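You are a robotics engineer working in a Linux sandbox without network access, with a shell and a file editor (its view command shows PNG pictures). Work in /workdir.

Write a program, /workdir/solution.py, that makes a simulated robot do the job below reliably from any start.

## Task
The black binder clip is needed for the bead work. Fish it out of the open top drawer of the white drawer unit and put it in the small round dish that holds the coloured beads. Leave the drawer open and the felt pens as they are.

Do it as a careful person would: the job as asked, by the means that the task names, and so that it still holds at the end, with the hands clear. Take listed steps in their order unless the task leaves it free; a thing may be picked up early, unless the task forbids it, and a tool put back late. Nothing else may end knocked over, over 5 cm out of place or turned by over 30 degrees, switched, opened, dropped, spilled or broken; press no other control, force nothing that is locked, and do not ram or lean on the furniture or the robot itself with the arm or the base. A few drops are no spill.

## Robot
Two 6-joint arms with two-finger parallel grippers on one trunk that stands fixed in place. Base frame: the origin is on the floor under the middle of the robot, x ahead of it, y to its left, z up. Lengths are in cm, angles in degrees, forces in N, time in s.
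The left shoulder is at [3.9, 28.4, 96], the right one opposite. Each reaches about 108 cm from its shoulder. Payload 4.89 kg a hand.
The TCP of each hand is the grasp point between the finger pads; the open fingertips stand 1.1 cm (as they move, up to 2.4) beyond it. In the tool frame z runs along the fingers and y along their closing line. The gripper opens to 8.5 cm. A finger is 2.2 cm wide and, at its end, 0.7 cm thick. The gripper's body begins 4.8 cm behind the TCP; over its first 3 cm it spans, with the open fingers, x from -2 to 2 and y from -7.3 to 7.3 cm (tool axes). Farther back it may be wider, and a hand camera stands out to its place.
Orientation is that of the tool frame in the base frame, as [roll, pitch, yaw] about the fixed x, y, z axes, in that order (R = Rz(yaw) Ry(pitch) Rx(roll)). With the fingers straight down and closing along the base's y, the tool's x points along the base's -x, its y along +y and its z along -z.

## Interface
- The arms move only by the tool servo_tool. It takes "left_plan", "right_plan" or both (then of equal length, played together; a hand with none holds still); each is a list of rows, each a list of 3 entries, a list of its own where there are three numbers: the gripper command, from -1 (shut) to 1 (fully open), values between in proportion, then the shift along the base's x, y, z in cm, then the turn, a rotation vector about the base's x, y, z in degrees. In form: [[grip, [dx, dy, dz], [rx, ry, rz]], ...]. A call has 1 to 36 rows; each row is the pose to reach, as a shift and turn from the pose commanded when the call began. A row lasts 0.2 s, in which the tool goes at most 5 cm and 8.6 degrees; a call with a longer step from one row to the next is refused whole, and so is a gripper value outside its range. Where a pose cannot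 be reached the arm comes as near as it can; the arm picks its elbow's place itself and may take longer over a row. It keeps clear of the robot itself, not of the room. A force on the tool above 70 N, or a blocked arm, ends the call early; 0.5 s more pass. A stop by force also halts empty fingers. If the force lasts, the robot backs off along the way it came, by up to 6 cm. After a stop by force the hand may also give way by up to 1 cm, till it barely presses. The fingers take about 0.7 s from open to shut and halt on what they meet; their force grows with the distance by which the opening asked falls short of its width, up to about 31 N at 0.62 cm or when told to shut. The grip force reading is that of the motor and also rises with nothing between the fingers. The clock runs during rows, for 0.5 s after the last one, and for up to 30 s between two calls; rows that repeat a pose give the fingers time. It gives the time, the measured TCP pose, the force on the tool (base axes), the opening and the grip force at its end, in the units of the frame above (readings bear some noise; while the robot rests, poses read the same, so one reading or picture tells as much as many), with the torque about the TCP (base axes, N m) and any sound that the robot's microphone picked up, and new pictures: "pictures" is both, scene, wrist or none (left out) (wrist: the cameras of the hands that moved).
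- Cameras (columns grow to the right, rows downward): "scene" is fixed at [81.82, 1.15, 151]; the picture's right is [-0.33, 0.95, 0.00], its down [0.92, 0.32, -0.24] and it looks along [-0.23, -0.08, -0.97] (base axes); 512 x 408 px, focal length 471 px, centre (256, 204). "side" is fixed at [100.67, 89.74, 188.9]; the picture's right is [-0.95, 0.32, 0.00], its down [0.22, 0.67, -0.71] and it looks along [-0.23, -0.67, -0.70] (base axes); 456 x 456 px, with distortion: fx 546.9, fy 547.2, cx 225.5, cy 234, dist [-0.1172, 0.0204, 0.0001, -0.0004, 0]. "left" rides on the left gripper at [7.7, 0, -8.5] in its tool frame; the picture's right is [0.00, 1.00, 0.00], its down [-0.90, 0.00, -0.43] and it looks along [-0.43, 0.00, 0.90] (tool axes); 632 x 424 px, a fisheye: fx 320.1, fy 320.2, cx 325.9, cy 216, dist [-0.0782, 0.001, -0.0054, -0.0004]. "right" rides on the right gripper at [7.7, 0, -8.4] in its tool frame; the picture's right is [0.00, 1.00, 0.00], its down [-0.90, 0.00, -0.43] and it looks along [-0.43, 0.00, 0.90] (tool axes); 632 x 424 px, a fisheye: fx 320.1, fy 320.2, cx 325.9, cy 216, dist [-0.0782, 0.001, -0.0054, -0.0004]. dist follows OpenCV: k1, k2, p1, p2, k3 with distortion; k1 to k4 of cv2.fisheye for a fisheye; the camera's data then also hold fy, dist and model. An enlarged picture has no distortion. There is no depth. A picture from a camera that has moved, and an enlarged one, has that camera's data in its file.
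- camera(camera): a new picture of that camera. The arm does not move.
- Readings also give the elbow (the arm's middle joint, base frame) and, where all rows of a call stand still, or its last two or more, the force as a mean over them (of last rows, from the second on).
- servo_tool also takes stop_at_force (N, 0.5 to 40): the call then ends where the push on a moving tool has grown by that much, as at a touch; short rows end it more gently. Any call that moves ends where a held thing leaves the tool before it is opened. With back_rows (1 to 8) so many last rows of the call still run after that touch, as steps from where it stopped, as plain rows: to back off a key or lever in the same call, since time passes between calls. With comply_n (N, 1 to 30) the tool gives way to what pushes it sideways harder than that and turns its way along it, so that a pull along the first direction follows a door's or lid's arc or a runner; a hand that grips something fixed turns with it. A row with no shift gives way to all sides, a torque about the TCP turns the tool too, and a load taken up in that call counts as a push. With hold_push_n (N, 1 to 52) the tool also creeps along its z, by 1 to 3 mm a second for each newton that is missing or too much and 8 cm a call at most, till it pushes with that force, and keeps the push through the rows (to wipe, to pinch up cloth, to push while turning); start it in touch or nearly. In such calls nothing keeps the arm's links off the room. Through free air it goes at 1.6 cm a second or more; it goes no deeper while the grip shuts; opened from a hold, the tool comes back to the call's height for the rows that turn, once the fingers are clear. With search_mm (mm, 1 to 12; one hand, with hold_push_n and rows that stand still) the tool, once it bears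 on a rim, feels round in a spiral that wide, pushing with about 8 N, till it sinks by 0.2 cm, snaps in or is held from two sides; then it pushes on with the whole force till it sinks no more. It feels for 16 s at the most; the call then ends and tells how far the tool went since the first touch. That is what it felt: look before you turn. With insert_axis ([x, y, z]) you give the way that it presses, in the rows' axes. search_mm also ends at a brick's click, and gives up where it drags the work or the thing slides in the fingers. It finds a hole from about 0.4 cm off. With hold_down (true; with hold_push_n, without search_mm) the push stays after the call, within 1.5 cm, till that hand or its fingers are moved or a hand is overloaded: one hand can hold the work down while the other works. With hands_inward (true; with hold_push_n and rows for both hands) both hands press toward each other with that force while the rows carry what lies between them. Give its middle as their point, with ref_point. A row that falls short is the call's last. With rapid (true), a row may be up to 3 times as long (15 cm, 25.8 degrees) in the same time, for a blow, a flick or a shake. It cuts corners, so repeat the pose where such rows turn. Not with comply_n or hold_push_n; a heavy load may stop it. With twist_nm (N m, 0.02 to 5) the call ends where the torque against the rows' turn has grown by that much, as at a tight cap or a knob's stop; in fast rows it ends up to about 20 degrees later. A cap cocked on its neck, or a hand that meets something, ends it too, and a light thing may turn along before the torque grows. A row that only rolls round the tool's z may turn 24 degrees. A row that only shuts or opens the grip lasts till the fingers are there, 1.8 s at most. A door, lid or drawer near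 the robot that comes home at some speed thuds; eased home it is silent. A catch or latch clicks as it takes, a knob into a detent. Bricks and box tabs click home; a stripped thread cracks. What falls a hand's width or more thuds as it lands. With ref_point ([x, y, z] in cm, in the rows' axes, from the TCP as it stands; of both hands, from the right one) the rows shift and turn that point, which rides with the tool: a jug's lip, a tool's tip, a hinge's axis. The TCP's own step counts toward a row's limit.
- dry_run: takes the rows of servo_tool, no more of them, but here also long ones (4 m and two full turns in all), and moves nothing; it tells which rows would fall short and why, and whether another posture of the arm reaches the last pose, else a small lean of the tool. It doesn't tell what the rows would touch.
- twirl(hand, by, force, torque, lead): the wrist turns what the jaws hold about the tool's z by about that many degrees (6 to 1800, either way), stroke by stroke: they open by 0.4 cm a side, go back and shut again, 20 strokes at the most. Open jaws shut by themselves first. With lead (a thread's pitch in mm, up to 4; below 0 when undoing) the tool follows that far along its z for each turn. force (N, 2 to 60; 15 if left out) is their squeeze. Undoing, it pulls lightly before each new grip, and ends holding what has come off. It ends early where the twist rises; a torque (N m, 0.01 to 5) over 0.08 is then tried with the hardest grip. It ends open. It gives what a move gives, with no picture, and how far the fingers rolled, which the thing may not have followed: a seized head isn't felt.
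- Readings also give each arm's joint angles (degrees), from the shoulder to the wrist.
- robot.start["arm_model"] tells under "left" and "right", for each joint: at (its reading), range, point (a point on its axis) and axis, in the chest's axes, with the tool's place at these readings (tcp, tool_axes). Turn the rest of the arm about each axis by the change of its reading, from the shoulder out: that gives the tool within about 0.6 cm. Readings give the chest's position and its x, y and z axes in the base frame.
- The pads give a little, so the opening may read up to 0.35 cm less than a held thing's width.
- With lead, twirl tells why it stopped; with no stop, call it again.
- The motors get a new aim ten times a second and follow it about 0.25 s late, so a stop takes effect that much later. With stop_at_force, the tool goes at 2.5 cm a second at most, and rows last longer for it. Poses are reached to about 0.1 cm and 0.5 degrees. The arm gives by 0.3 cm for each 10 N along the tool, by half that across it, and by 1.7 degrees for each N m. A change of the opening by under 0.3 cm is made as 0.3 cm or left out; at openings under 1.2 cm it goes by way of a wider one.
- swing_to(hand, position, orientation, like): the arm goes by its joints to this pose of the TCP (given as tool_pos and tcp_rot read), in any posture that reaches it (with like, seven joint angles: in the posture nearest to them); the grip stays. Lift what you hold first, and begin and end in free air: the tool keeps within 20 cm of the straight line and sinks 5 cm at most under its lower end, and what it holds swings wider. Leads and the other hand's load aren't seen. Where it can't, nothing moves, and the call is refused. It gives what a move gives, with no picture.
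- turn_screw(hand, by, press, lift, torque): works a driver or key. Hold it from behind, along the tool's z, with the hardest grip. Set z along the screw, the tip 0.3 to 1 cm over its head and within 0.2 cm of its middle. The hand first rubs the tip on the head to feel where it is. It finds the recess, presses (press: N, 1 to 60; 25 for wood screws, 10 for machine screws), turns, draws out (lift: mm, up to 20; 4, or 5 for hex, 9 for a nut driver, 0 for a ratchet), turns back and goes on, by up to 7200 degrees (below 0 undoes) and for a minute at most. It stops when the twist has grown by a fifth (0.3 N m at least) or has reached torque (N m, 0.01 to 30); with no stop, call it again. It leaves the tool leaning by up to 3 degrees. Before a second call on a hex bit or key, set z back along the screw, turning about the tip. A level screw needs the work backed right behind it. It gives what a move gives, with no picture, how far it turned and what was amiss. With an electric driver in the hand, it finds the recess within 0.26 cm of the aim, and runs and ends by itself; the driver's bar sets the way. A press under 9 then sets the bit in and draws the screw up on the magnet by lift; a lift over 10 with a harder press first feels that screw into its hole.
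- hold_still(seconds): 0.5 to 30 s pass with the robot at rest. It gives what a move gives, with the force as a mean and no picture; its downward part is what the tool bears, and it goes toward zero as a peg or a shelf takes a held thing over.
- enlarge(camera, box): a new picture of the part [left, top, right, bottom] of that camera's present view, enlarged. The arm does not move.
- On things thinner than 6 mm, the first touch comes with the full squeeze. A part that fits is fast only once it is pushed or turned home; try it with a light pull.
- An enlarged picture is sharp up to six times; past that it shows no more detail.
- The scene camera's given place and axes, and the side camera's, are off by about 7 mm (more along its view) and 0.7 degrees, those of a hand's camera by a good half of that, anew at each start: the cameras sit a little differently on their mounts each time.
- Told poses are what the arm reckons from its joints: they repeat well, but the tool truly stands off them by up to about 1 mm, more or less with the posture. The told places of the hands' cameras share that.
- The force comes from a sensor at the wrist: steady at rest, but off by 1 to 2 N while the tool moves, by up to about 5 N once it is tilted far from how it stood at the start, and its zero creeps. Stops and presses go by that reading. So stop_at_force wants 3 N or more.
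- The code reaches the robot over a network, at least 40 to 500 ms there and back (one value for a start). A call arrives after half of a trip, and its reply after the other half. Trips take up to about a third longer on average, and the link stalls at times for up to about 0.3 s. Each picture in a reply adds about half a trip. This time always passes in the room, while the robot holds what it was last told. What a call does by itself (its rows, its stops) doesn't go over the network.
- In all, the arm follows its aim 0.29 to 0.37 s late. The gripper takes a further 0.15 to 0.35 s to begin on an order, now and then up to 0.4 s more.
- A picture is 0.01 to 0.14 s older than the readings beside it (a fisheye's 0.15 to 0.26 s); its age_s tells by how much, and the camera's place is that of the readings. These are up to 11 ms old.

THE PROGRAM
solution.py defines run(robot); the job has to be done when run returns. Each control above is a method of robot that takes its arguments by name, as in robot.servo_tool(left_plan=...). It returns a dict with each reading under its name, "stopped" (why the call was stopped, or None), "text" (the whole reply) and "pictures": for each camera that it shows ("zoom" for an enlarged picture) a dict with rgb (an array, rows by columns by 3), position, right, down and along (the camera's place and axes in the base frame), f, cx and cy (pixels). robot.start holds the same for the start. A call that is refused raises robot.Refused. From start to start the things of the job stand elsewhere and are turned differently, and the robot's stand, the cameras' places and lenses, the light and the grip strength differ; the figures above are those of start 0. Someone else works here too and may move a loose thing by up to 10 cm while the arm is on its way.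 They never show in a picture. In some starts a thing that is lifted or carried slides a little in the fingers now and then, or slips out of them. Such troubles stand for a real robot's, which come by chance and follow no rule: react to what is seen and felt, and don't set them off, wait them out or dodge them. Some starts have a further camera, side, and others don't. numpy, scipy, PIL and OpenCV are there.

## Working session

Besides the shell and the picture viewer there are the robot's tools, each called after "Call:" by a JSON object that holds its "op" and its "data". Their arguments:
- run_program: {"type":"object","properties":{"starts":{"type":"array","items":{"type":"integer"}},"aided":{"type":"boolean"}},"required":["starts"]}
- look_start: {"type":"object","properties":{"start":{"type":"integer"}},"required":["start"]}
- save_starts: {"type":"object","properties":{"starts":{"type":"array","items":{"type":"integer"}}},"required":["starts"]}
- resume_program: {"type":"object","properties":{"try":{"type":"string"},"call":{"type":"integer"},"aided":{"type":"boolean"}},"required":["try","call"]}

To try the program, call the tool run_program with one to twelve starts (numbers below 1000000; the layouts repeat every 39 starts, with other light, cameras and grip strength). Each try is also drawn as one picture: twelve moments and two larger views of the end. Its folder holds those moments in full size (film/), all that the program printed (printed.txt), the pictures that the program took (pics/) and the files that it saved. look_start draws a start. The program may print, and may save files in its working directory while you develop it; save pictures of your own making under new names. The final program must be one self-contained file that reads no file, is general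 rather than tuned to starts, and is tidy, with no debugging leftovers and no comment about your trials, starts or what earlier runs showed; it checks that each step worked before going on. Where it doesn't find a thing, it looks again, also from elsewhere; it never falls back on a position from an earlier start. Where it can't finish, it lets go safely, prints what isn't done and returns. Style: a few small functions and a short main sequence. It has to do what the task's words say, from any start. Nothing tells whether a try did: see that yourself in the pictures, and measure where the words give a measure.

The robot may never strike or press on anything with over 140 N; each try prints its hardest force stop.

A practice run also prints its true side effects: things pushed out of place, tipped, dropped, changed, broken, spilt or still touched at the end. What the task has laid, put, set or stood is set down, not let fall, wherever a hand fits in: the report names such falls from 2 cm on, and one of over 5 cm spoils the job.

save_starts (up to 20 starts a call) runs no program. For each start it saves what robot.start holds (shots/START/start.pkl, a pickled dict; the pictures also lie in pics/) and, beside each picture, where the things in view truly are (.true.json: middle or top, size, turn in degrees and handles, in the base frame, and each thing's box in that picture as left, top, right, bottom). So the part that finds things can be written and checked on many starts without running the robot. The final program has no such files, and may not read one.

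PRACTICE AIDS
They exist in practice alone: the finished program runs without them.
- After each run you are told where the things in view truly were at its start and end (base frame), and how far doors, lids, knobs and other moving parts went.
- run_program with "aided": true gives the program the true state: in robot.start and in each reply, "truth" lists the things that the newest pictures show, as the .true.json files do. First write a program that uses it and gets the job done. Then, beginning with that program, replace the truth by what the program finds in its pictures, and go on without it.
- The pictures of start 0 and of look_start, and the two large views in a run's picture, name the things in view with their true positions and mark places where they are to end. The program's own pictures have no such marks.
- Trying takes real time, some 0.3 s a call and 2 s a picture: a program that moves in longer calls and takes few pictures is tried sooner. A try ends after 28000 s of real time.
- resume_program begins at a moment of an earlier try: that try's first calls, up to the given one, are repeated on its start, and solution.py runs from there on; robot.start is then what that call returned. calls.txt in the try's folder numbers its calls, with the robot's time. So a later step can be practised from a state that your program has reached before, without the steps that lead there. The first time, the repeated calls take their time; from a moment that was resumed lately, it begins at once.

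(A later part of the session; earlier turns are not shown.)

```bash
cd /workdir; ls; wc -l sol.py sol_v8.py; cat sol.py | sed -n 1,520p
```

```text
E.npy
cal.pkl
dbg.py
dish.pkl
dist.py
ed.py
edlib.py
exp_drag.py
explore.py
geo.py
grid.py
hard.txt
lg.py
m.png
m1.png
m2.png
m3.png
mont.py
mot.py
o_fell.txt
o_fell2.txt
o_fell3.txt
o_moved.txt
o_moved3.txt
o_start.txt
o_wall3.txt
per.py
pics
res.py
runs
shots
sol.py
sol_v1.py
sol_v2.py
sol_v3.py
sol_v4.py
sol_v5.py
sol_v6.py
sol_v7.py
sol_v8.py
solution.py
start0
stress.py
stress2.py
stress3.py
stress4.py
t1.py
t10.py
t11.py
t12.py
t13.py
t14.py
t15.py
t16.py
t17.py
t18.py
t19.py
t2.py
t20.py
t21.py
t22.py
t23.py
t24.py
t3.py
t4.py
t5.py
t6.py
t7.py
t8.py
t9.py
tab.py
units_raw.json
  970 sol.py
  942 sol_v8.py
 1912 total
"""Take the binder clip out of the open drawer and lay it in the bead dish.

Lengths are in cm, angles in degrees. A `spot` is [x, y, z, yaw]: where a thing stands.
Things are found by fitting their edges to plan views made from the pictures.
"""
from collections import namedtuple
from functools import lru_cache
from itertools import product

import cv2
import numpy as np
from scipy.spatial.transform import Rotation

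# Drawer unit, from the floor under the middle of its top's front edge; x points into it.
FLOOR, TOP = 49.0, 60.0
DRAWER_AREA, TOP_AREA = (-26.9, 6, -16.6, 16.6), (0, 56, -21, 21)
TOP_BOX = (0, 56, -21, 21, 57.7, TOP)
FRONT_BOXES = [(-28, -26.9, -17.8, 17.8, 48, 54.9), (-30, -28.1, -21, 21, 44, 57.5)]
SIDE_BOXES = [(-28, 20, -17.8, -16.6, 48, 54.9), (-28, 20, 16.6, 17.8, 48, 54.9)]
ROOM_BOXES = [(-40, 100, 29, 100, 0, 76), (-100, 100, -100, -64, 0, 200)]  # desk and wall
PEN_BOX = (-2.6, 11.8, -0.6, 0.6, -1, 0.6)  # low, so that the fingertips may pass close over the pens
DISH_BOX = (-4.2, 4.2, -4.2, 4.2, 0, 3.1)
RIM_RADIUS, RIM_HEIGHT, BEAD_HEIGHT = 4.12, 3.1, 1.6

# The clip, from the middle of its wedge-shaped body; x runs across its width, y along its handles.
PROFILE = [(1.2, -0.28), (0.73, -0.03), (0.26, 0.22), (-0.21, 0.47), (-0.68, 0.72), (-0.74, 0.2), (-0.8, -0.3),
           (-0.87, -0.82), (-0.2, -0.66), (0.5, -0.5)]
BODY = np.array([(x, y, z) for x in np.linspace(-1.6, 1.6, 9) for y, z in PROFILE])
HANDLES = np.array([(x * side, y, -0.12 - 0.125 * y) for side in (1, -1)
                    for x, y in [(0.53, 1.7), (0.65, 3.85), (0.3, 4.28)][::side]])
# The ways it can rest: its tilt, the height of that middle, its holds. A hold is (aim point, heading, drawback).
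Rest = namedtuple("Rest", "tilt height holds")
FLAT = Rest([0, 0, 0], 0.85,
            [((0, y, 0), 90, abs(y - 0.3)) for y in (0.3, 0.7, -0.2, 1.1, -0.7)]  # the body's two ends
            + [((0, y, 2), 90, 1.5) for y in (-0.3, 0.3)]  # the same, above the height of the pens
            + [((0, y, -0.5), 90, 1.6) for y in (2.8, 3.4)]  # the handles
            + [((x, 0.2, -0.3), 0, 1.3) for x in (2.15, -2.15)])  # back and jaw, beside the handles
ON_BACK = Rest([96, 0, 0], 0.78, [((0, 0.3, z), 90, abs(z)) for z in (0, 0.6, -0.6)] + [((0, 3.6, -0.5), 90, 1)])
ON_END = Rest([0, 90, 0], 1.6, [((-0.5, 1.7, -0.3), 0, 0)])
RESTS = FLAT, ON_BACK, ON_END
MIDDLE = (0, 1.7, -0.3)

CAMERA = np.array([7.7, 0, -8.6])  # in the tool frame
STANDS = [(-10, -3, 76, 0), (-15, 0, 76, 0), (-15, 0, 70, 40), (-10, 7, 76, 15), (-18, -9, 76, 15)]  # x, y, z, lean
TOP_SIGHTS = [(8, -9, TOP), (8, 9, TOP), (25, -9, TOP), (22, 9, TOP)]
TRAVEL_Z = 68.5
MARGIN = 0.55
WIDE_OPEN = 8.53
ROUNDS = 10


class Setback(Exception):
    """A step did not work; the job goes on from a fresh look."""


class Site:
    """What is known of the work place."""

    def __init__(self, unit):
        self.unit, self.dish, self.dish_tones, self.pens = unit, None, [], []
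        self.pulled = 0.0  # how much further out the drawer stands than at first

    def note_pens(self, seen):
        """Keep the pens just seen, and those known before that may be hidden now."""
        self.pens = seen + [pen for pen in self.pens if all(np.hypot(*(pen - new)[:2]) > 2 for new in seen)]

    def note_slide(self, shift):
        """Allow for the drawer having been slid, with the pens in it."""
        self.pulled -= shift[:2] @ towards(self.unit[3])
        self.pens = [pen + [*shift[:2], 0, 0] for pen in self.pens]

    def boxes(self, without=()):
        """All that the hand must keep off, as (spot, box)."""
        drawer = np.r_[to_base([-self.pulled, 0, 0], self.unit), self.unit[3]]
        boxes = ([(self.unit, box) for box in ROOM_BOXES + [TOP_BOX]] + [(self.dish, DISH_BOX)]
                 + [(drawer, box) for box in FRONT_BOXES + SIDE_BOXES] + [(pen, PEN_BOX) for pen in self.pens])
        return [(spot, box) for spot, box in boxes if box not in without]

    def floor_in_sight(self, view):
        """The part of the drawer's floor that the unit's top does not hide from a camera."""
        x, _, z = to_local(view["position"], self.unit)
        return DRAWER_AREA[0] - self.pulled, min(-x * (57.7 - FLOOR) / (z - 57.7), 15), *DRAWER_AREA[2:]


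# ---------------------------------------------------------------- geometry

def turn(vector):
    return cv2.Rodrigues(np.radians(np.array(vector, float)))[0]


def to_base(points, spot):
    return np.asarray(points, float) @ turn([0, 0, spot[3]]).T + spot[:3]


def to_local(points, spot):
    return (np.asarray(points, float) - spot[:3]) @ turn([0, 0, spot[3]])


def bearing(vector):
    return np.degrees(np.arctan2(vector[1], vector[0]))


def towards(angle):
    return np.array([np.cos(np.radians(angle)), np.sin(np.radians(angle))])


def wrap(angle):
    return (angle + 180) % 360 - 180


def trace(corners, gap):
    """Points along a chain of corners, about `gap` apart."""
    corners = np.array(corners, float)
    return np.vstack([np.linspace(a, b, int(np.linalg.norm(b - a) / gap) + 2)[:-1]
                      for a, b in zip(corners, corners[1:])] + [corners[-1:]])


def distance(points, boxes):
    """Distance of each point from the nearest (spot, box); negative inside."""
    spots, limits = (np.array(column, float) for column in zip(*boxes))
    x, y, z = np.moveaxis(np.asarray(points)[..., None, :] - spots[:, :3], -1, 0)
    cos, sin = towards(spots[:, 3])
    out = np.array([np.maximum(low - value, value - high) for value, low, high in
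                    zip((cos * x + sin * y, cos * y - sin * x, z), limits.T[::2], limits.T[1::2])])
    return (np.linalg.norm(np.maximum(out, 0), axis=0) + np.minimum(out.max(0), 0)).min(-1, initial=99)


class Pose(namedtuple("Pose", "pos heading lean")):
    """Tool pose: fingers down, turned by `heading`, the wrist tipped along the vector `lean`."""

    @property
    def axes(self):
        tip = turn([-self.lean[1], self.lean[0], 0])
        return tip @ turn([0, 0, self.heading]) @ np.diag([-1.0, 1, -1])

    def moved(self, shift):
        return self._replace(pos=self.pos + shift)

    def back(self, length):
        return self.moved(-length * self.axes[:, 2])

    def way_to(self, goal, count):
        return [Pose(*(a + (b - a) * (i + 1) / count for a, b in zip(self, goal))) for i in range(count)]

    def clear(self):
        """This pose drawn back along the fingers to the travelling height."""
        return self.back(min(0, self.pos[2] - TRAVEL_Z) / self.axes[2, 2])


# ---------------------------------------------------------------- shapes

def fingertip(opening):
    """How far the fingertips stand beyond the TCP."""
    return np.sqrt(5.75 ** 2 - (opening / 2 - 0.57) ** 2) - 3.3


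def finger_shape(opening):
    """Points on the outline of one finger, in the tool frame."""
    h, t = opening / 2, fingertip(opening)
    outer = trace([(1.1, h, t), (1.1, h + 0.8, t), (1.1, h + 0.9, t - 1.5), (1.4, h + 3.1, t - 4.8),
                   (1.4, 6.9, -7), (1.4, 6.7, -9.5)], 0.7)
    inner = trace([(1.1, h, t - 1.5), (2, h + 1.3, t - 4), (2, h, t - 4.5), (2, 2, -7)], 1.0)
    return np.vstack([outer, inner, outer * [-1, 1, 1], inner * [-1, 1, 1]])


@lru_cache
def hand_shape(opening):
    """Balls (x, y, z, radius) in the tool frame that cover fingers, body and camera."""
    fingers = np.vstack([finger_shape(opening) * [1, side, 1] for side in (1, -1)])
    body = [(0, 0, z, 4.2) for z in (-10.3, -13, -16, -19, -22)] + [(5, 0, -12.5, 2.5)]
    camera = [(8.2 + x, y, -9.6 + x / 2, 1.9) for x in (-1.2, 1.2) for y in (-1.2, 1.2)]
    return np.vstack([np.c_[fingers, np.zeros(len(fingers))], body, camera])


class Clip(namedtuple("Clip", "spot rest")):
    """The clip at a spot, in one of its RESTS."""

    def placed(self, points):
        """Points of the clip's own frame in the base frame."""
        return to_base(np.asarray(points, float) @ turn(self.rest.tilt).T + [0, 0, self.rest.height], self.spot)

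    def marks(self, eye):
        """Marks along the outline of the body and along the handles, as they show from `eye`."""
        def flat(points):
            rays = self.placed(points) - eye
            return to_local(eye + rays * (self.spot[2] + 1 - eye[2]) / rays[:, 2:], self.spot)[:, :2]

        outline, wire = cv2.convexHull(np.float32(flat(BODY)))[:, 0], flat(trace(HANDLES, 0.25))
        chains = np.vstack([outline, outline[:1]]), wire
        return edge_marks([(1, a, b) for chain in chains for a, b in zip(chain, chain[1:])], 0.28)


def edge_marks(lines, gap):
    """Marks (x, y, z, direction) along level lines given as (z, start, end)."""
    marks = []
    for z, a, b in lines:
        count = max(1, round(np.linalg.norm(np.subtract(b, a)) / gap))
        points = a + np.outer((np.arange(count) + 0.5) / count, np.subtract(b, a))
        marks.append(np.c_[points, np.tile([z, bearing(np.subtract(b, a))], (count, 1))])
    return np.vstack(marks)


def mirrored(marks, axis):
    flip = [-1, 1, 1, -1] if axis == "x" else [1, -1, 1, -1]
    return np.vstack([marks, marks * flip])


def finger_marks():
    """Edges of the open finger pads as the hand camera sees them, in the tool frame."""
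    face, tip = 4.265, 1.1
    lines = [(tip, (-0.5, face), (0.5, face))] + 2 * [(tip, (0.77, face + 0.15), (0.77, face + 0.6))]
    rails = [(z, (x, face)) for z in (0.3, -1.1, -2.4) for x in (1.1, -1.1)] + [(0.3, (1.1, face + 0.75))]
    for z, point in rails:
        along = 0.15 * towards(bearing(point - CAMERA[:2]))
        lines.append((z, point - along, point + along))
    return mirrored(edge_marks(lines, 0.25), "y")


CLIP = np.vstack([BODY, trace(HANDLES, 0.4)])
UNIT_MARKS = mirrored(edge_marks([
    (TOP, (0, 1), (0, 20)), (TOP, (1, 21), (25, 21)),
    (57.4, (-30, 1), (-30, 20)), (57.4, (-28.1, 1), (-28.1, 20)),
    (54.8, (-27, 17.8), (-2, 17.8)), (54.8, (-26, 16.6), (-2, 16.6))], 2.0), "y")
PEN_MARKS = mirrored(edge_marks([(0.5, (3, 0.47), (11, 0.47))], 0.5), "y")
RIM_MARKS = np.array([(*RIM_RADIUS * towards(a), RIM_HEIGHT, a + 90) for a in range(0, 360, 5)])


# ---------------------------------------------------------------- seeing

def project(view, points):
    """Pixels (column, row) at which base-frame points show in a picture."""
    rel = np.asarray(points, float) - view["position"]
    x, y, z = (rel @ view[axis] for axis in ("right", "down", "along"))
    radius = np.hypot(x, y) + 1e-9
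    if view.get("model") == "fisheye":
        angle = np.arctan2(radius, z)
        bent = angle * np.polyval([*view["dist"][::-1], 1], angle ** 2)
    else:
        bent = radius / np.maximum(z, 1e-3)
        if "dist" in view:
            bent = bent * np.polyval([*view["dist"][1::-1], 1], np.minimum(bent, 1) ** 2)
    return np.stack([view["cx"] + view["f"] * x / radius * bent,
                     view["cy"] + view.get("fy", view["f"]) * y / radius * bent], -1)


def plan_view(view, middle, half, step):
    """The picture laid on the level plane through `middle`, and the point of each cell."""
    ticks = np.arange(-round(half / step), round(half / step) + 1) * step
    points = np.stack(np.meshgrid(ticks, ticks, [0], indexing="ij"), -1)[:, :, 0] + middle[:3]
    pixels = project(view, points).astype(np.float32)
    rgb = view["rgb"].astype(np.float32)
    spacing = np.linalg.norm(np.diff(pixels[len(ticks) // 2], axis=0), axis=1)[len(ticks) // 2]
    if spacing > 1.5:
        rgb = cv2.GaussianBlur(rgb, (0, 0), min(0.4 * spacing, 5))
    return cv2.remap(rgb, pixels, None, cv2.INTER_LINEAR, borderValue=(np.nan,) * 3), points


def edge_field(image, faint):
    """Edge direction of each cell as a complex number of double angle; size 1 on a clear edge."""
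    gx, gy = np.gradient(cv2.GaussianBlur(np.log(image + 20), (0, 0), 0.9), axis=(0, 1))
    xx, yy, xy = (cv2.GaussianBlur(m.mean(2), (0, 0), 0.6) for m in (gx * gx, gy * gy, gx * gy))
    return np.nan_to_num(-(xx - yy + 2j * xy) * np.nan_to_num(1 / (xx + yy + faint ** 2))).astype(np.complex64)


def fit(view, marks, near, reach, step, turns=(0,), faint=0.03):
    """(score, spot) where the marks lie best on edges, within `reach` and `turns` of spot `near`.

    Marks that depend on the thing's spot are given as a function of it.
    """
    spots = [near + [0, 0, 0, angle] for angle in turns]
    sets = [marks(spot) if callable(marks) else marks for spot in spots]
    half = reach + max(np.hypot(*one[:, :2].T).max() for one in sets) + 2 * step
    fields = {z: edge_field(plan_view(view, near[:3] + [0, 0, z], half, step)[0], faint)
              for z in set(sets[0][:, 2])}
    n, middle, found = int(reach / step), round(half / step), []
    for spot, one in zip(spots, sets):
        cells = np.round(one[:, :3] @ turn([0, 0, spot[3]]).T / step).astype(int) + middle - n
        phases = np.exp(-2j * np.radians(one[:, 3] + spot[3])).astype(np.complex64)
        score = sum((fields[z][i:i + 2 * n + 1, j:j + 2 * n + 1] * phase).real
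                    for (i, j, _), z, phase in zip(cells, one[:, 2], phases)) / len(one)
        i, j = np.unravel_index(score.argmax(), score.shape)
        found.append((score[i, j], spot + [(i - n) * step, (j - n) * step, 0, 0]))
    return best(found)


def best(found):
    return max(found, key=lambda item: item[0], default=(0, None))


def within(points, unit, area):
    local = to_local(points, unit)[..., :2]
    return ((local > area[::2]) & (local < area[1::2])).all(-1)


def area_view(view, unit, area, z, step):
    """Plan view of an area of the unit, with its points and the cells that belong to it."""
    middle = to_base([np.mean(area[:2]), np.mean(area[2:]), z], unit)
    image, points = plan_view(view, middle, np.hypot(area[1] - area[0], area[3] - area[2]) / 2, step)
    return np.nan_to_num(image), points, within(points, unit, area) & np.isfinite(image[..., 0])


def darkness(grey, span):
    """How much darker each cell is than its surroundings, for spots up to `span` cells wide."""
    return cv2.morphologyEx(np.log(grey + 10), cv2.MORPH_BLACKHAT, np.ones((span, span), np.uint8))


def peaks(values, points, least, apart, count):
    """The points of the highest separate hills of `values`."""
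    values, found = values.copy(), []
    while len(found) < count and values.max() > least:
        found.append(points[np.unravel_index(values.argmax(), values.shape)])
        values[np.linalg.norm(points - found[-1], axis=-1) < apart] = 0
    return found


def dark_spots(view, unit, area, level):
    """Places in an area that are dark and wide enough to be the clip's body."""
    image, points, inside = area_view(view, unit, area, level + 1.3, 0.15)
    disc = cv2.getStructuringElement(cv2.MORPH_ELLIPSE, (11, 11))
    dark = cv2.morphologyEx(darkness(image.max(2), 35) * inside, cv2.MORPH_OPEN, disc)
    return [np.array([*p[:2], level, 0]) for p in peaks(cv2.blur(dark, (9, 9)), points, 0.25, 3, 3)]


def bead_spots(view, unit):
    """Places on the unit's top where red and green lie close together."""
    image, points, inside = area_view(view, unit, TOP_AREA, TOP + BEAD_HEIGHT, 0.2)
    red, green, blue = np.moveaxis(np.log(image + 10), 2, 0)
    reds, greens = (cv2.GaussianBlur(np.float32(mask & inside), (0, 0), 7) for mask in (
        red - np.maximum(green, blue) > 0.45, (green - red > 0.2) & (green - blue > 0.05)))
    return [np.array([*p[:2], TOP, 0]) for p in peaks(np.sqrt(reds * greens), points, 0.02, 6, 2)]


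def inner_tones(view, dish):
    """Plan view of the inside of the dish, in tones that do not depend on the light."""
    image, points = plan_view(view, dish[:3] + [0, 0, BEAD_HEIGHT], RIM_RADIUS, 0.1)
    inside = np.linalg.norm(points[..., :2] - dish[:2], axis=-1) < 3.3
    tones = np.log(cv2.GaussianBlur(np.nan_to_num(image), (0, 0), 1) + 10)
    return np.float32((tones - np.percentile(tones[inside], 80, axis=0)) * inside[..., None])


def find_pens(view, unit, area):
    """Spots of the pens' coloured caps, each turned towards its barrel."""
    image, points, inside = area_view(view, unit, area, FLOOR + 0.5, 0.1)
    tint = cv2.GaussianBlur(np.log(image + 10), (0, 0), 1)
    caps = (np.ptp(tint - np.median(tint[inside], 0), axis=2) > 0.25) & inside
    count, labels = cv2.connectedComponents(np.uint8(caps))
    pens = []
    for cells in (points[labels == label][:, :2] for label in range(1, count)):
        if 150 < len(cells) < 1000:
            cap = np.array([*cells.mean(0), FLOOR, bearing(np.linalg.eigh(np.cov(cells.T))[1][:, 1])])
            pens.append(fit(view, PEN_MARKS, cap, 0.2, 0.1, np.r_[-6:7:2, 174:187:2], 0.02)[1])
    return pens


def find_unit(robot):
    """Rough spot of the drawer unit, from the camera that shows it best."""
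    found = []
    for camera in robot.start["pictures"]:
        view = robot.camera(camera=camera)["pictures"][camera]
        middle = view["position"] + view["along"] * (FLOOR - view["position"][2]) / view["along"][2]
        near = np.array([*middle[:2], 0, bearing(middle)])
        found.append(fit(view, UNIT_MARKS, near, 50, 0.5, np.arange(-90, 91, 2), 0.05))
    score, unit = best(found)
    if score < 0.4:
        raise Setback("the drawer unit was not found")
    return unit


# ---------------------------------------------------------------- arm

class Arm:
    """One arm with its hand and its camera."""

    def __init__(self, robot, side):
        self.robot, self.side, self.model = robot, side, robot.start["arm_model"][side]
        self.chest = np.array(robot.start["chest position"])
        self.grip, self.heading, self.mount = 1.0, 0.0, (np.zeros(3), 0.0)
        self.view, self.grasp, self.missed = None, None, []
        self.read(robot.hold_still(seconds=0.5))

    def read(self, reply):
        rotation = Rotation.from_euler("xyz", reply[self.side + "_tcp_rot"], degrees=True).as_matrix()
        up = -rotation[:, 2]
        lean = towards(bearing(up)) * np.degrees(np.arccos(min(up[2], 1)))
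        heading = bearing(-turn([lean[1], -lean[0], 0]) @ rotation[:, 0])
        self.heading += wrap(heading - self.heading)
        self.pose = Pose(np.array(reply[self.side + "_tool_pos"]), self.heading, lean)
        self.width = reply[self.side + "_grip_width"]

    def outward(self, point):
        """Bearing of a point from the shoulder."""
        return bearing(point[:3] - self.chest - self.model["point"][0])

    def unwound(self, pose):
        """The pose with the heading at which the last joint is within its range."""
        middle = self.outward(pose.pos) - 10
        return pose._replace(heading=middle + wrap(pose.heading - middle))

    def joints_for(self, pose):
        """Where the joints lie at a pose; None if it is out of reach or near a joint's limit."""
        at, axis, point, limits = (np.array(self.model[key]) for key in ("at", "axis", "point", "range"))
        pose, angles = self.unwound(pose), at.copy()
        pan = self.outward(pose.pos) - bearing(self.model["tcp"] - point[0])
        angles[0] += pan * axis[0, 2]
        angles[6] += (pose.heading - pan) * axis[6, 2]
        for _ in range(25):
            rotation, origin, axes, joints = np.eye(3), self.chest, [], []
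            for a, p, change in zip(axis, point, angles - at):
                axes.append(rotation @ a)
                joints.append(rotation @ p + origin)
                rotation = rotation @ turn(a * change)
                origin = joints[-1] - rotation @ p
            tcp = rotation @ self.model["tcp"] + origin
            twist = cv2.Rodrigues(pose.axes @ self.model["tool_axes"] @ rotation.T)[0].ravel()
            error = np.r_[pose.pos - tcp, 30 * twist]
            if np.linalg.norm(error) < 0.1:
                free = (angles > limits[:, 0] + 10) & (angles < limits[:, 1] - 10)
                return joints if np.delete(free, 2).all() else None
            jacobian = np.c_[np.cross(axes, tcp - np.array(joints)), 30 * np.array(axes)].T
            step = np.degrees(jacobian.T @ np.linalg.solve(jacobian @ jacobian.T + np.eye(6), error))
            angles += step * min(1, 25 / np.abs(step).max())
        return None

    def reaches(self, pose, boxes=()):
        """Whether the arm can come down to a pose, with its wrist off the boxes."""
        joints = self.joints_for(pose)
        if joints is None or boxes and distance(joints[4:6], boxes).min() < 7.5:
            return False
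        way = self.pose.way_to(self.unwound(pose.clear()), 4) + [pose]
        return "fall short" not in self.robot.dry_run(**self.plan(way))["text"]

    def plan(self, way):
        return {self.side + "_plan": [
            [self.grip, (pose.pos - self.pose.pos).tolist(),
             np.degrees(cv2.Rodrigues(pose.axes @ self.pose.axes.T)[0]).ravel().tolist()] for pose in way]}

    def play(self, way, **options):
        reply = self.robot.servo_tool(**self.plan(way), **options)
        self.read(reply)
        return reply["stopped"]

    def move(self, goal, step=3.5, **options):
        """Go straight to a pose; tells why the move stopped early, if it did."""
        start, goal = self.pose, self.unwound(goal)
        swing = abs(goal.heading - start.heading) + np.linalg.norm(goal.lean - start.lean)
        way = start.way_to(goal, int(max(np.linalg.norm(goal.pos - start.pos) / step, swing / 7.5)) + 1)
        for part in (way[first:first + 22] for first in range(0, len(way), 22)):
            stopped = self.play(part + part[-1:], **options)
            if stopped:
                return stopped
        return None

    def go(self, goal, step=3.5, **options):
        """Go straight to a pose, and make sure of being there."""
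        for _ in range(2):
            stopped = self.move(goal, step, **options)
            if stopped:
                raise Setback(stopped)
            if np.linalg.norm(self.pose.pos - goal.pos) < 0.6:
                return
        raise Setback("the hand did not get to its goal")

    def withdraw(self):
        """Draw back along the fingers to the travelling height."""
        if self.pose.pos[2] < TRAVEL_Z - 0.5:
            self.go(self.pose.clear(), 2)

    def travel(self, goal):
        self.withdraw()
        self.go(goal.clear())

    def rest(self):
        """Come up to the travelling height, with the fingers wide open unless they hold the clip."""
        self.withdraw()
        if not self.holding() and self.grip < 1:
            self.open(WIDE_OPEN)

    def open(self, width):
        self.grip = float(np.clip(width / 4.265 - 1, -1, 1))
        self.play([self.pose] * 4)

    def holding(self):
        return self.grasp is not None and self.grip == -1 and self.width > 0.6

    def misses(self, pose):
        """How often the hand has been at this place in vain."""
        return sum(np.linalg.norm(pos - pose.pos) < 0.8 for pos in self.missed)

    def calibrate(self):
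        """Find how the camera really sits on the hand, from where the open fingers show."""
        view, axes = self.robot.camera(camera=self.side)["pictures"][self.side], self.pose.axes
        told = (view["position"] - self.pose.pos) @ axes
        view = dict(view, position=told, **{key: view[key] @ axes for key in ("right", "down", "along")})
        score, spot = best(fit(view, finger_marks(), np.array([0, 0, z, 0]), 1.4, 0.04, (-0.5, 0, 0.5), 0.04)
                           for z in np.arange(-1.3, 1.31, 0.1))
        if score < 0.55:
            raise Setback("the fingers were not made out in the hand camera")
        self.mount = to_local(told, spot) - told, -spot[3]

    def corrected(self, view):
        """A picture of the hand camera with its true place, and with the fingers blanked out."""
        axes = self.pose.axes
        roll = turn(axes[:, 2] * self.mount[1])
        view = dict(view, position=view["position"] + axes @ self.mount[0], rgb=view["rgb"].astype(np.float32),
                    **{key: roll @ view[key] for key in ("right", "down", "along")})
        for side in (1, -1):
            pixels = project(view, (finger_shape(self.width) * [1, side, 1]) @ axes.T + self.pose.pos)
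            outline = cv2.convexHull(np.int32(pixels.clip(-9999, 9999)))
            cv2.fillConvexPoly(view["rgb"], outline, (np.nan,) * 3)
            cv2.polylines(view["rgb"], [outline], True, (np.nan,) * 3, int(view["f"] / 40))
        return view

    def look(self):
        self.view = self.corrected(self.robot.camera(camera=self.side)["pictures"][self.side])
        return self.view

    def zoom(self, spot, half):
        """An enlarged picture of the surroundings of a spot; `look` comes first."""
        around = [(*half * towards(a), z) for a in range(0, 360, 45) for z in (0, 3)]
        pixels = project(self.view, spot[:3] + around)
```

```bash
cd /workdir; cat sol.py | sed -n 520,1100p
```

```text
        pixels = project(self.view, spot[:3] + around)
        size = np.array(self.view["rgb"].shape[1::-1]) - 1
        low, high = np.clip(pixels.min(0), 0, size - 40), np.clip(pixels.max(0), 40, size)
        reply = self.robot.enlarge(camera=self.side, box=[int(v) for v in (*low, *high)])
        return self.corrected(reply["pictures"]["zoom"])


# ---------------------------------------------------------------- finding

def survey(arm, unit, stands):
    """Look into the drawer from each of the stands that is in reach."""
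    for *point, lean in stands:
        pose = Pose(to_base(point, unit), unit[3], -lean * towards(unit[3]))
        if arm.reaches(pose):
            arm.travel(pose)
            yield arm.look()


def close_views(arm, points):
    """Look at each of the points that is in reach, in the part of the picture that the fingers leave free."""
    for point in points:
        heading = arm.outward(point)
        for lean, sight in product((0, 10, 20, 30, 40), ([-6, 0, 19], [-10, 0, 19])):
            pose = Pose(np.zeros(3), heading, -lean * towards(heading))
            pose = pose.moved(point[:3] - pose.axes @ (CAMERA + sight)).clear()
            if arm.reaches(pose):
                arm.travel(pose)
                yield arm.look()
                break


def refine_unit(view, unit):
    _, unit = fit(view, UNIT_MARKS, unit, 5, 0.25, np.arange(-3, 3.1, 1))
    score, unit = fit(view, UNIT_MARKS, unit, 0.5, 0.1, np.arange(-1, 1.1, 0.25), 0.02)
    if score < 0.35:
        raise Setback("the drawer was not made out from close by")
    return unit


def fit_clip(view, near, reach, spread):
    """(score, clip) of the best fit within `reach` and `spread` degrees of the clip `near`."""
    def marks(spot):
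        return Clip(spot, near.rest).marks(view["position"])

    _, spot = fit(view, marks, near.spot, reach, 0.1, np.arange(-spread, spread, 5), 0.05)
    score, spot = fit(view, marks, spot, 0.3, 0.05, np.arange(-5, 5.1, 1))
    return score, Clip(spot, near.rest)


def spot_clip(arm, site, area, level, least):
    """The clip if the present view shows it in the area, outside the dish."""
    for near in dark_spots(arm.view, site.unit, area, level):
        if np.linalg.norm(near[:3] - site.dish[:3]) > RIM_RADIUS:
            view = arm.zoom(near, 6)
            score, clip = best(fit_clip(view, Clip(near, rest), 1.4, 180) for rest in RESTS)
            if score > least:
                return clip
    return None


def find_clip(arm, site):
    """The clip if it is in the drawer or on the unit's top; notes where the pens lie."""
    for count, view in enumerate(survey(arm, site.unit, STANDS)):
        area = site.floor_in_sight(view)
        if count == 0:
            site.note_pens(find_pens(view, site.unit, area))
        clip = spot_clip(arm, site, area, FLOOR, 0.5)
        if clip:
            return clip
    for _ in close_views(arm, to_base(TOP_SIGHTS, site.unit)):
        clip = spot_clip(arm, site, TOP_AREA, TOP, 0.6)
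        if clip:
            return clip
    return None


def fit_rim(view, near, reach):
    _, dish = fit(view, RIM_MARKS, near, reach, 0.1, faint=0.02)
    return fit(view, RIM_MARKS, dish, 0.2, 0.05, faint=0.012)


def dish_guesses(arm, site):
    """Look where the dish was last, where the scene camera shows beads, then over all the top."""
    for view in close_views(arm, [] if site.dish is None else [site.dish]):
        yield site.dish
        yield from bead_spots(view, site.unit)
    scene = arm.robot.camera(camera="scene")["pictures"]["scene"]
    for view in close_views(arm, [*bead_spots(scene, site.unit), *to_base(TOP_SIGHTS, site.unit)]):
        yield from bead_spots(view, site.unit)


def find_dish(arm, site):
    """Note where the dish stands, known by its beads and its rim, and how its inside looks."""
    for near in dish_guesses(arm, site):
        view = arm.zoom(near, 6.5)
        score, dish = fit_rim(view, near, 2.5)
        if score > 0.38:
            site.dish = dish
            site.dish_tones.append(inner_tones(view, dish))
            return
    raise Setback("the dish was not found")


def clip_in_dish(arm, site):
    """Whether the dish has kept its place and over 2 cm2 of its inside look other than at first."""
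    place = site.dish
    find_dish(arm, site)
    first, now, around = site.dish_tones[0], site.dish_tones[-1], np.ones((5, 5), np.uint8)
    covered = ((now < cv2.erode(first, around) - 0.2) | (now > cv2.dilate(first, around) + 0.2)).any(2)
    return np.linalg.norm(site.dish - place) < 1.5 and covered.sum() * 0.1 ** 2 > 2


def leaning(pitch, roll):
    """A rest on the beads with the handles raised by `pitch`, its height told from the dish's rim."""
    tilt = Rotation.from_euler("yx", [roll, pitch], degrees=True).as_rotvec(degrees=True)
    height = BEAD_HEIGHT - RIM_HEIGHT - (CLIP @ turn(tilt).T)[:, 2].min()
    return Rest(tilt, height, [((0, y, -0.125 * y), 90, y / 4) for y in (0.3, 2.4, 3, 3.6, 4.2)])


def fit_leaning(views, dish):
    """(score, clip) for the clip in the dish, in any tilt, as two views show it."""
    found, eyes = [], [view["position"] for view in views]
    for pitch, roll in product(range(-15, 106, 15), (-25, 0, 25, 90)):
        first, clip = fit_clip(views[0], Clip(dish + [0, 0, RIM_HEIGHT, 0], leaning(pitch, roll)), 3.5, 180)
        second, other = fit_clip(views[1], clip, 1.2, 5)
        rays = np.array([eyes[0] - clip.placed(MIDDLE), other.placed(MIDDLE) - eyes[1]])
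        apart = other.placed(MIDDLE) - clip.placed(MIDDLE)
        parts = np.linalg.lstsq(rays.T, apart, rcond=None)[0]
        x, y, z = parts[0] * rays[0]
        found.append(((first + second) / 2 - 0.1 * np.linalg.norm(apart - parts @ rays),
                      Clip(clip.spot + [x, y, 0, 0], clip.rest._replace(height=clip.rest.height + z))))
    return best(found)


def dish_views(arm, dish):
    across = 6 * np.r_[towards(arm.outward(dish) + 90), 0]
    return [arm.zoom(dish, 7) for _ in close_views(arm, [dish[:3] + across, dish[:3] - across])]


# ---------------------------------------------------------------- planning

Grasp = namedtuple("Grasp", "cost pose width opening clip")
SKEWS, ROLLS = range(-45, 46, 15), range(-8, 9, 4)
SWINGS = (0, 180, 90, 270, 45, 135, 225, 315)
PRESS_POINTS = [(x, y, -0.125 * y) for x in (0, 0.8, -0.8) for y in (0, 3.2)]
PITCHES = (0, -10, 10, -18, 18, -26, 26, -34, 34, -42, 42)


def hand_gap(pose, opening, boxes, backs=(0, 1, 2, 3.5, 5, 7, 10, 14, 18, 23)):
    """Least distance between the hand and the boxes while it comes in along its fingers."""
    balls = hand_shape(round(opening, 1))
    points = (balls[:, :3] - np.outer(backs, [0, 0, 1])[:, None]) @ pose.axes.T + pose.pos
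    return (distance(points, boxes) - balls[:, 3]).min()


def pinch(clip, hold, flip, skew, pitch, roll):
    """The grasp at one of the clip's holds, with the fingertips just off the floor; None if the pads miss it."""
    aim, heading, drawback = hold
    heading += clip.spot[3] + flip + skew
    pose = Pose(clip.placed(aim), heading, pitch * towards(heading) + roll * towards(heading + 90))
    axes = pose.axes
    x, y, z = ((clip.placed(CLIP) - pose.pos) @ axes).T
    swept = y[np.abs(x) < 1.3]
    middle, opening = (swept.min() + swept.max()) / 2, np.ptp(swept) + 1.2
    corner = middle * axes[2, 1] - 1.1 * abs(axes[2, 0]) - (opening / 2 + 0.5) * abs(axes[2, 1])
    depth = min((pose.pos[2] + corner - clip.spot[2] - 0.13) / -axes[2, 2], 1.6)
    bite = np.minimum(1.1 - np.abs(x), depth - z)
    firm = min(bite[y < swept.min() + 0.25].max(), bite[y > swept.max() - 0.25].max())
    if firm < 0.18:
        return None
    cost = drawback + abs(skew) / 6 + (pitch / 30) ** 2 + (roll / 6) ** 2 + 4 * max(0, 0.8 - firm)
    width = np.ptp(swept)
    return Grasp(cost, pose.moved(axes @ [0, middle, depth - fingertip(width)]), width, opening, clip)


def look_back(grasp, boxes):
    """How far back from a grasp the wide open hand has room and the clip in sight, or None."""
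    for length in (6, 9, 12, 16):
        pose = grasp.pose.back(length)
        ray = np.linspace(grasp.clip.placed([0, 0, 0]), pose.pos + pose.axes @ CAMERA, 40)[6:]
        if distance(ray, boxes).min() > 0.8 and hand_gap(pose, WIDE_OPEN, boxes) > 1:
            return length
    return None


def plan_grasp(arm, clip, boxes):
    """The best grasp that has room and is in reach, or None."""
    found = []
    for choice in product(clip.rest.holds, (0, 180), SKEWS, PITCHES, ROLLS):
        grasp = pinch(clip, *choice)
        if grasp and hand_gap(grasp.pose, grasp.opening, boxes, (0,)) > MARGIN:
            gap = hand_gap(grasp.pose, grasp.opening, boxes)
            swing = abs(arm.unwound(grasp.pose).heading - arm.outward(clip.spot)) / 300
            if gap > MARGIN:
                found.append(grasp._replace(cost=grasp.cost + 3 * max(0, 1.3 - gap) + swing + arm.misses(grasp.pose)))
    ranked = sorted(found, key=lambda grasp: grasp.cost)
    return next((grasp for grasp in ranked if look_back(grasp, boxes) and arm.reaches(grasp.pose, boxes)), None)


def press_on(clip, point, heading, lean):
    """The shut fingertips resting on the clip above one of its points; None if they meet the floor first."""
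    pose = Pose(clip.placed(point), heading, lean)
    axes, tips = pose.axes, pose.pos + np.outer(np.arange(5, -1, -0.05), [0, 0, 1])
    x, y, z = np.moveaxis((clip.placed(CLIP) - tips[:, None]) @ axes, -1, 0)
    tip = tips[((np.abs(x) < 1.1) & (np.abs(y) < 0.7) & (z < 0)).any(1).argmax()]
    if tip[2] - np.abs(axes[2, :2]) @ [1.1, 0.8] < clip.spot[2] + 0.15:
        return None
    return Grasp(0, pose._replace(pos=tip - fingertip(0) * axes[:, 2]), 0, 0, clip)


def useful_shifts(clip, site):
    """The dozen shifts of the clip that gain the most room and spare pens and walls."""
    found, boxes = [], site.boxes()
    for angle in site.unit[3] + np.arange(0, 360, 15):
        path = np.outer(np.arange(17), np.r_[towards(angle), 0])
        gaps = distance(clip.placed(CLIP) + path[:, None], boxes).min(1)
        for length in (3, 6, 9, 12, 16):
            least = gaps[1:length + 1].min(initial=0.4)
            if least > -0.25:
                room = distance(clip.placed([0, 0.5, 0]) + path[length] + [(0, 0, 0), (0, 0, 6)], boxes)
                found.append((length / 12 - room.min(initial=6) - min(gaps[length], 1) - 2 * least, path[length]))
    return [shift for _, shift in sorted(found, key=lambda item: item[0])[:12]]


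def plan_drag(arm, clip, site):
    """(start, shift) of a drag that has room, is in reach and has not been tried; or None."""
    def fits(*poses):
        return all(hand_gap(pose, 0, boxes) > 0.4 for pose in poses) and arm.reaches(poses[-1], boxes)

    boxes, shifts = site.boxes(), useful_shifts(clip, site)
    leans = [np.zeros(2)] + [lean * towards(site.unit[3] + angle) for lean in (12, 24) for angle in SWINGS]
    for lean, point, swing in product(leans, PRESS_POINTS if shifts else [], SWINGS):
        start = press_on(clip, point, site.unit[3] + swing, lean)
        if start and not arm.misses(start.pose) and look_back(start, boxes) and fits(start.pose):
            for shift in shifts:
                if fits(*start.pose.way_to(start.pose.moved(shift), 4)):
                    return start, shift
    return None


def carried(grasp, pose, points):
    """Where points of the grasped clip are when the hand is at a pose."""
    return (grasp.clip.placed(points) - grasp.pose.pos) @ grasp.pose.axes @ pose.axes.T + pose.pos


def plan_slide(arm, site, pulled):
    """The two ends of a move that slides the drawer by one of its side walls."""
    boxes = site.boxes(without=SIDE_BOXES)
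    for lean, x, y in product((0, 15, -15, 30), (-7, -12), (-17.2, 17.2)):
        ends = [Pose(to_base([x - out, y, 55.2], site.unit), site.unit[3], -lean * towards(site.unit[3]))
                for out in (site.pulled, pulled)]
        if all(hand_gap(end, 3, boxes) > 1.5 and arm.reaches(end, boxes) for end in ends):
            return ends
    raise Setback("the drawer's side walls are out of reach")


def dish_surface(radius):
    """Height over the unit's top of what lies at that distance from the dish's middle."""
    wall = np.clip(0.4 + (radius - 2.55) * 2.16, BEAD_HEIGHT, RIM_HEIGHT + 0.1)
    return np.where(radius < RIM_RADIUS + 0.6, wall, 1.2)


def lowest_in_dish(grasp, pose, dish):
    """(cost, pose) for the hand shifted over the dish; a clip that is low, flat and in the middle costs least."""
    hand, middle = hand_shape(round(grasp.width + 0.7, 1)), carried(grasp, pose, [0, 0.8, 0])
    shape = np.vstack([carried(grasp, pose, CLIP), hand[:, :3] @ pose.axes.T + pose.pos]) - middle
    shifts = np.array(list(product(np.arange(-1.25, 1.3, 0.25), repeat=2)))
    radii = np.linalg.norm(shape[:, :2] + shifts[:, None], axis=2)
    heights = (dish_surface(radii) - shape[:, 2] + np.r_[np.zeros(len(CLIP)), hand[:, 3]]).max(1) + 0.1
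    costs = heights + 2 * max(np.ptp(shape[:len(CLIP), 2]), 3) + 3 * radii[:, :len(CLIP)].max(1, initial=3.05)
    index = costs.argmin()
    return costs[index], pose.moved(dish[:3] + [*shifts[index], heights[index]] - middle)


def plan_release(arm, dish):
    """The best pose in reach for letting go of the held clip."""
    grasp, found = arm.grasp, []
    for heading, pitch in product(arm.outward(dish) + np.arange(-170, 160, 10), range(-45, 46, 5)):
        lean = turn([0, 0, heading - grasp.pose.heading])[:2, :2] @ grasp.pose.lean
        tipped = pitch - lean @ towards(heading)
        cost, pose = lowest_in_dish(grasp, Pose(np.zeros(3), heading, lean + tipped * towards(heading)), dish)
        found.append((cost + (tipped / 60) ** 2 + abs(heading - arm.pose.heading) / 600, pose))
    for _, pose in sorted(found, key=lambda item: item[0]):
        if arm.reaches(pose):
            return pose
    raise Setback("the dish is out of reach")


# ---------------------------------------------------------------- doing

def approach(arm, grasp, boxes):
    """Bring the open fingers near the clip and look again; gives the grasp as corrected."""
    arm.travel(grasp.pose)
    arm.go(grasp.pose.back(look_back(grasp, boxes)), 2.5)
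    arm.look()
    score, clip = fit_clip(arm.zoom(grasp.clip.spot, 5.5), grasp.clip, 1.5, 25)
    change = clip.spot - grasp.clip.spot
    if score < 0.4 or np.hypot(*change[:2]) > 0.9 or abs(change[3]) > 12:
        raise Setback("the clip is no longer where it was seen")
    grasp = grasp._replace(pose=grasp.pose.moved(change[:3]), clip=clip)
    arm.open(grasp.opening)
    arm.go(grasp.pose.back(3), 1.5)
    return grasp


def take(arm, grasp, boxes):
    """Close on the clip and lift it."""
    grasp = approach(arm, grasp, boxes)
    arm.move(grasp.pose, 0.5, stop_at_force=5)
    if np.linalg.norm(arm.pose.pos - grasp.pose.pos) < 0.3:
        arm.open(0)
        if abs(arm.width - grasp.width) < 0.6:
            arm.grasp = grasp._replace(pose=arm.pose)
            return arm.withdraw()
        arm.open(grasp.opening)
    arm.missed.append(grasp.pose.pos)
    raise Setback("the fingers did not get hold of the clip")


def drag(arm, start, shift, boxes):
    """Press the shut fingertips lightly on the clip and draw it along the floor, as long as they stay on it."""
    arm.missed.append(start.pose.pos)
    pose = approach(arm, start, boxes).pose
    arm.move(pose.back(-0.3), 0.3, stop_at_force=3)
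    for part in (0, 0.25, 0.25, 0.25, 0.25):
        if arm.pose.pos[2] < pose.pos[2] - 0.2 or arm.move(arm.pose.moved(part * shift), 0.4, hold_push_n=4):
            break
    arm.rest()


def let_go(arm):
    arm.open(arm.width + 0.7)
    arm.grasp = None
    arm.go(arm.pose.back(3), 0.7)
    arm.rest()


def put_back(arm):
    """Set the held clip down where it was taken."""
    pose = arm.grasp.pose
    arm.travel(pose)
    arm.go(pose.back(3), 2)
    arm.move(pose, 0.3, stop_at_force=4)
    let_go(arm)


def slide_drawer(arm, site, pulled):
    """Take the drawer by a side wall and slide it till it stands `pulled` further out than at first."""
    if abs(pulled - site.pulled) < 0.3:
        return
    start, end = plan_slide(arm, site, pulled)
    arm.travel(start)
    arm.open(3)
    arm.go(start.back(4), 2)
    arm.go(start, 0.5, stop_at_force=5)
    arm.open(0)
    held, start = 0.8 < arm.width < 1.6, arm.pose
    if held:
        arm.move(start._replace(pos=end.pos), 0.5, stop_at_force=25)
        site.note_slide(arm.pose.pos - start.pos)
    arm.open(3)
    arm.rest()
    if abs(pulled - site.pulled) >= 0.3:
        raise Setback("the drawer did not slide all the way")


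def make_room(arm, clip, site):
    """Slide the drawer further out if the clip lies far under the top, else drag the clip free."""
    if site.pulled < 6 and to_local(clip.spot[:3], site.unit)[0] > -6:
        slide_drawer(arm, site, 12)
    elif way := plan_drag(arm, clip, site):
        drag(arm, *way, site.boxes())


def fetch(arm, site):
    """Pick up the clip; a poor grasp is taken only when making room has not led to a better one."""
    for limit in (6, 7, 8, 10, 20):
        clip = find_clip(arm, site)
        if not clip:
            return None
        grasp = plan_grasp(arm, clip, site.boxes())
        if grasp and grasp.cost < limit:
            return take(arm, grasp, site.boxes())
        if clip.spot[2] == FLOOR:
            make_room(arm, clip, site)
    raise Setback("the fingers do not fit round the clip")


def lay_in(arm, dish):
    """Lay the held clip on the beads, once the dish is seen to stand under the hand."""
    pose = plan_release(arm, dish)
    arm.travel(pose.back(7))
    arm.look()
    score, seen = fit_rim(arm.zoom(dish, 5.5), dish, 1.2)
    if score < 0.27 or np.linalg.norm(seen[:2] - dish[:2]) > 0.9:
        raise Setback("the dish is no longer where it was seen")
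    arm.go(pose.moved([0, 0, 2.5]), 1.5)
    arm.move(pose, 0.3, stop_at_force=4)
    let_go(arm)


def prepare(arm):
    """Find the unit, move the idle arm aside and set the hand camera right."""
    unit = find_unit(arm.robot)
    Arm(arm.robot, "left").go(Pose(to_base([-32, 42, 98], unit), 0, np.zeros(2)))
    for _ in survey(arm, unit, STANDS[1:]):
        arm.calibrate()
        return Site(refine_unit(arm.look(), unit))
    raise Setback("the drawer is out of reach")


def move_clip(arm, site):
    """Bring the clip into the dish from wherever it is now, and see that it lies there."""
    arm.rest()
    find_dish(arm, site)
    if not arm.holding():
        fetch(arm, site)
    if arm.holding():
        lay_in(arm, site.dish)
    if not clip_in_dish(arm, site):
        raise Setback("the clip does not show in the dish")


def stand_clear(arm):
    """Let go of everything and lift the hand well clear."""
    if arm.holding():
        put_back(arm)
    arm.rest()
    arm.move(arm.pose.moved([0, 0, max(0, TRAVEL_Z + 12 - arm.pose.pos[2])]))


def persist(step, arm, *args):
    """The result of a step, tried anew after each setback; None if it never works."""
    for _ in range(ROUNDS):
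        try:
            return step(arm, *args) or True
        except (Setback, arm.robot.Refused) as why:
            print(f"Setback: {why}.")
    return None


def run(robot):
    arm = Arm(robot, "right")
    site = persist(prepare, arm)
    if not site or not persist(move_clip, arm, site):
        print("Not done: the clip was not seen to lie in the dish.")
    persist(stand_clear, arm)
    if site and site.pulled:
        if not persist(slide_drawer, arm, site, 0):
            print("Not done: the drawer stands further out than it did.")
        persist(stand_clear, arm)
```

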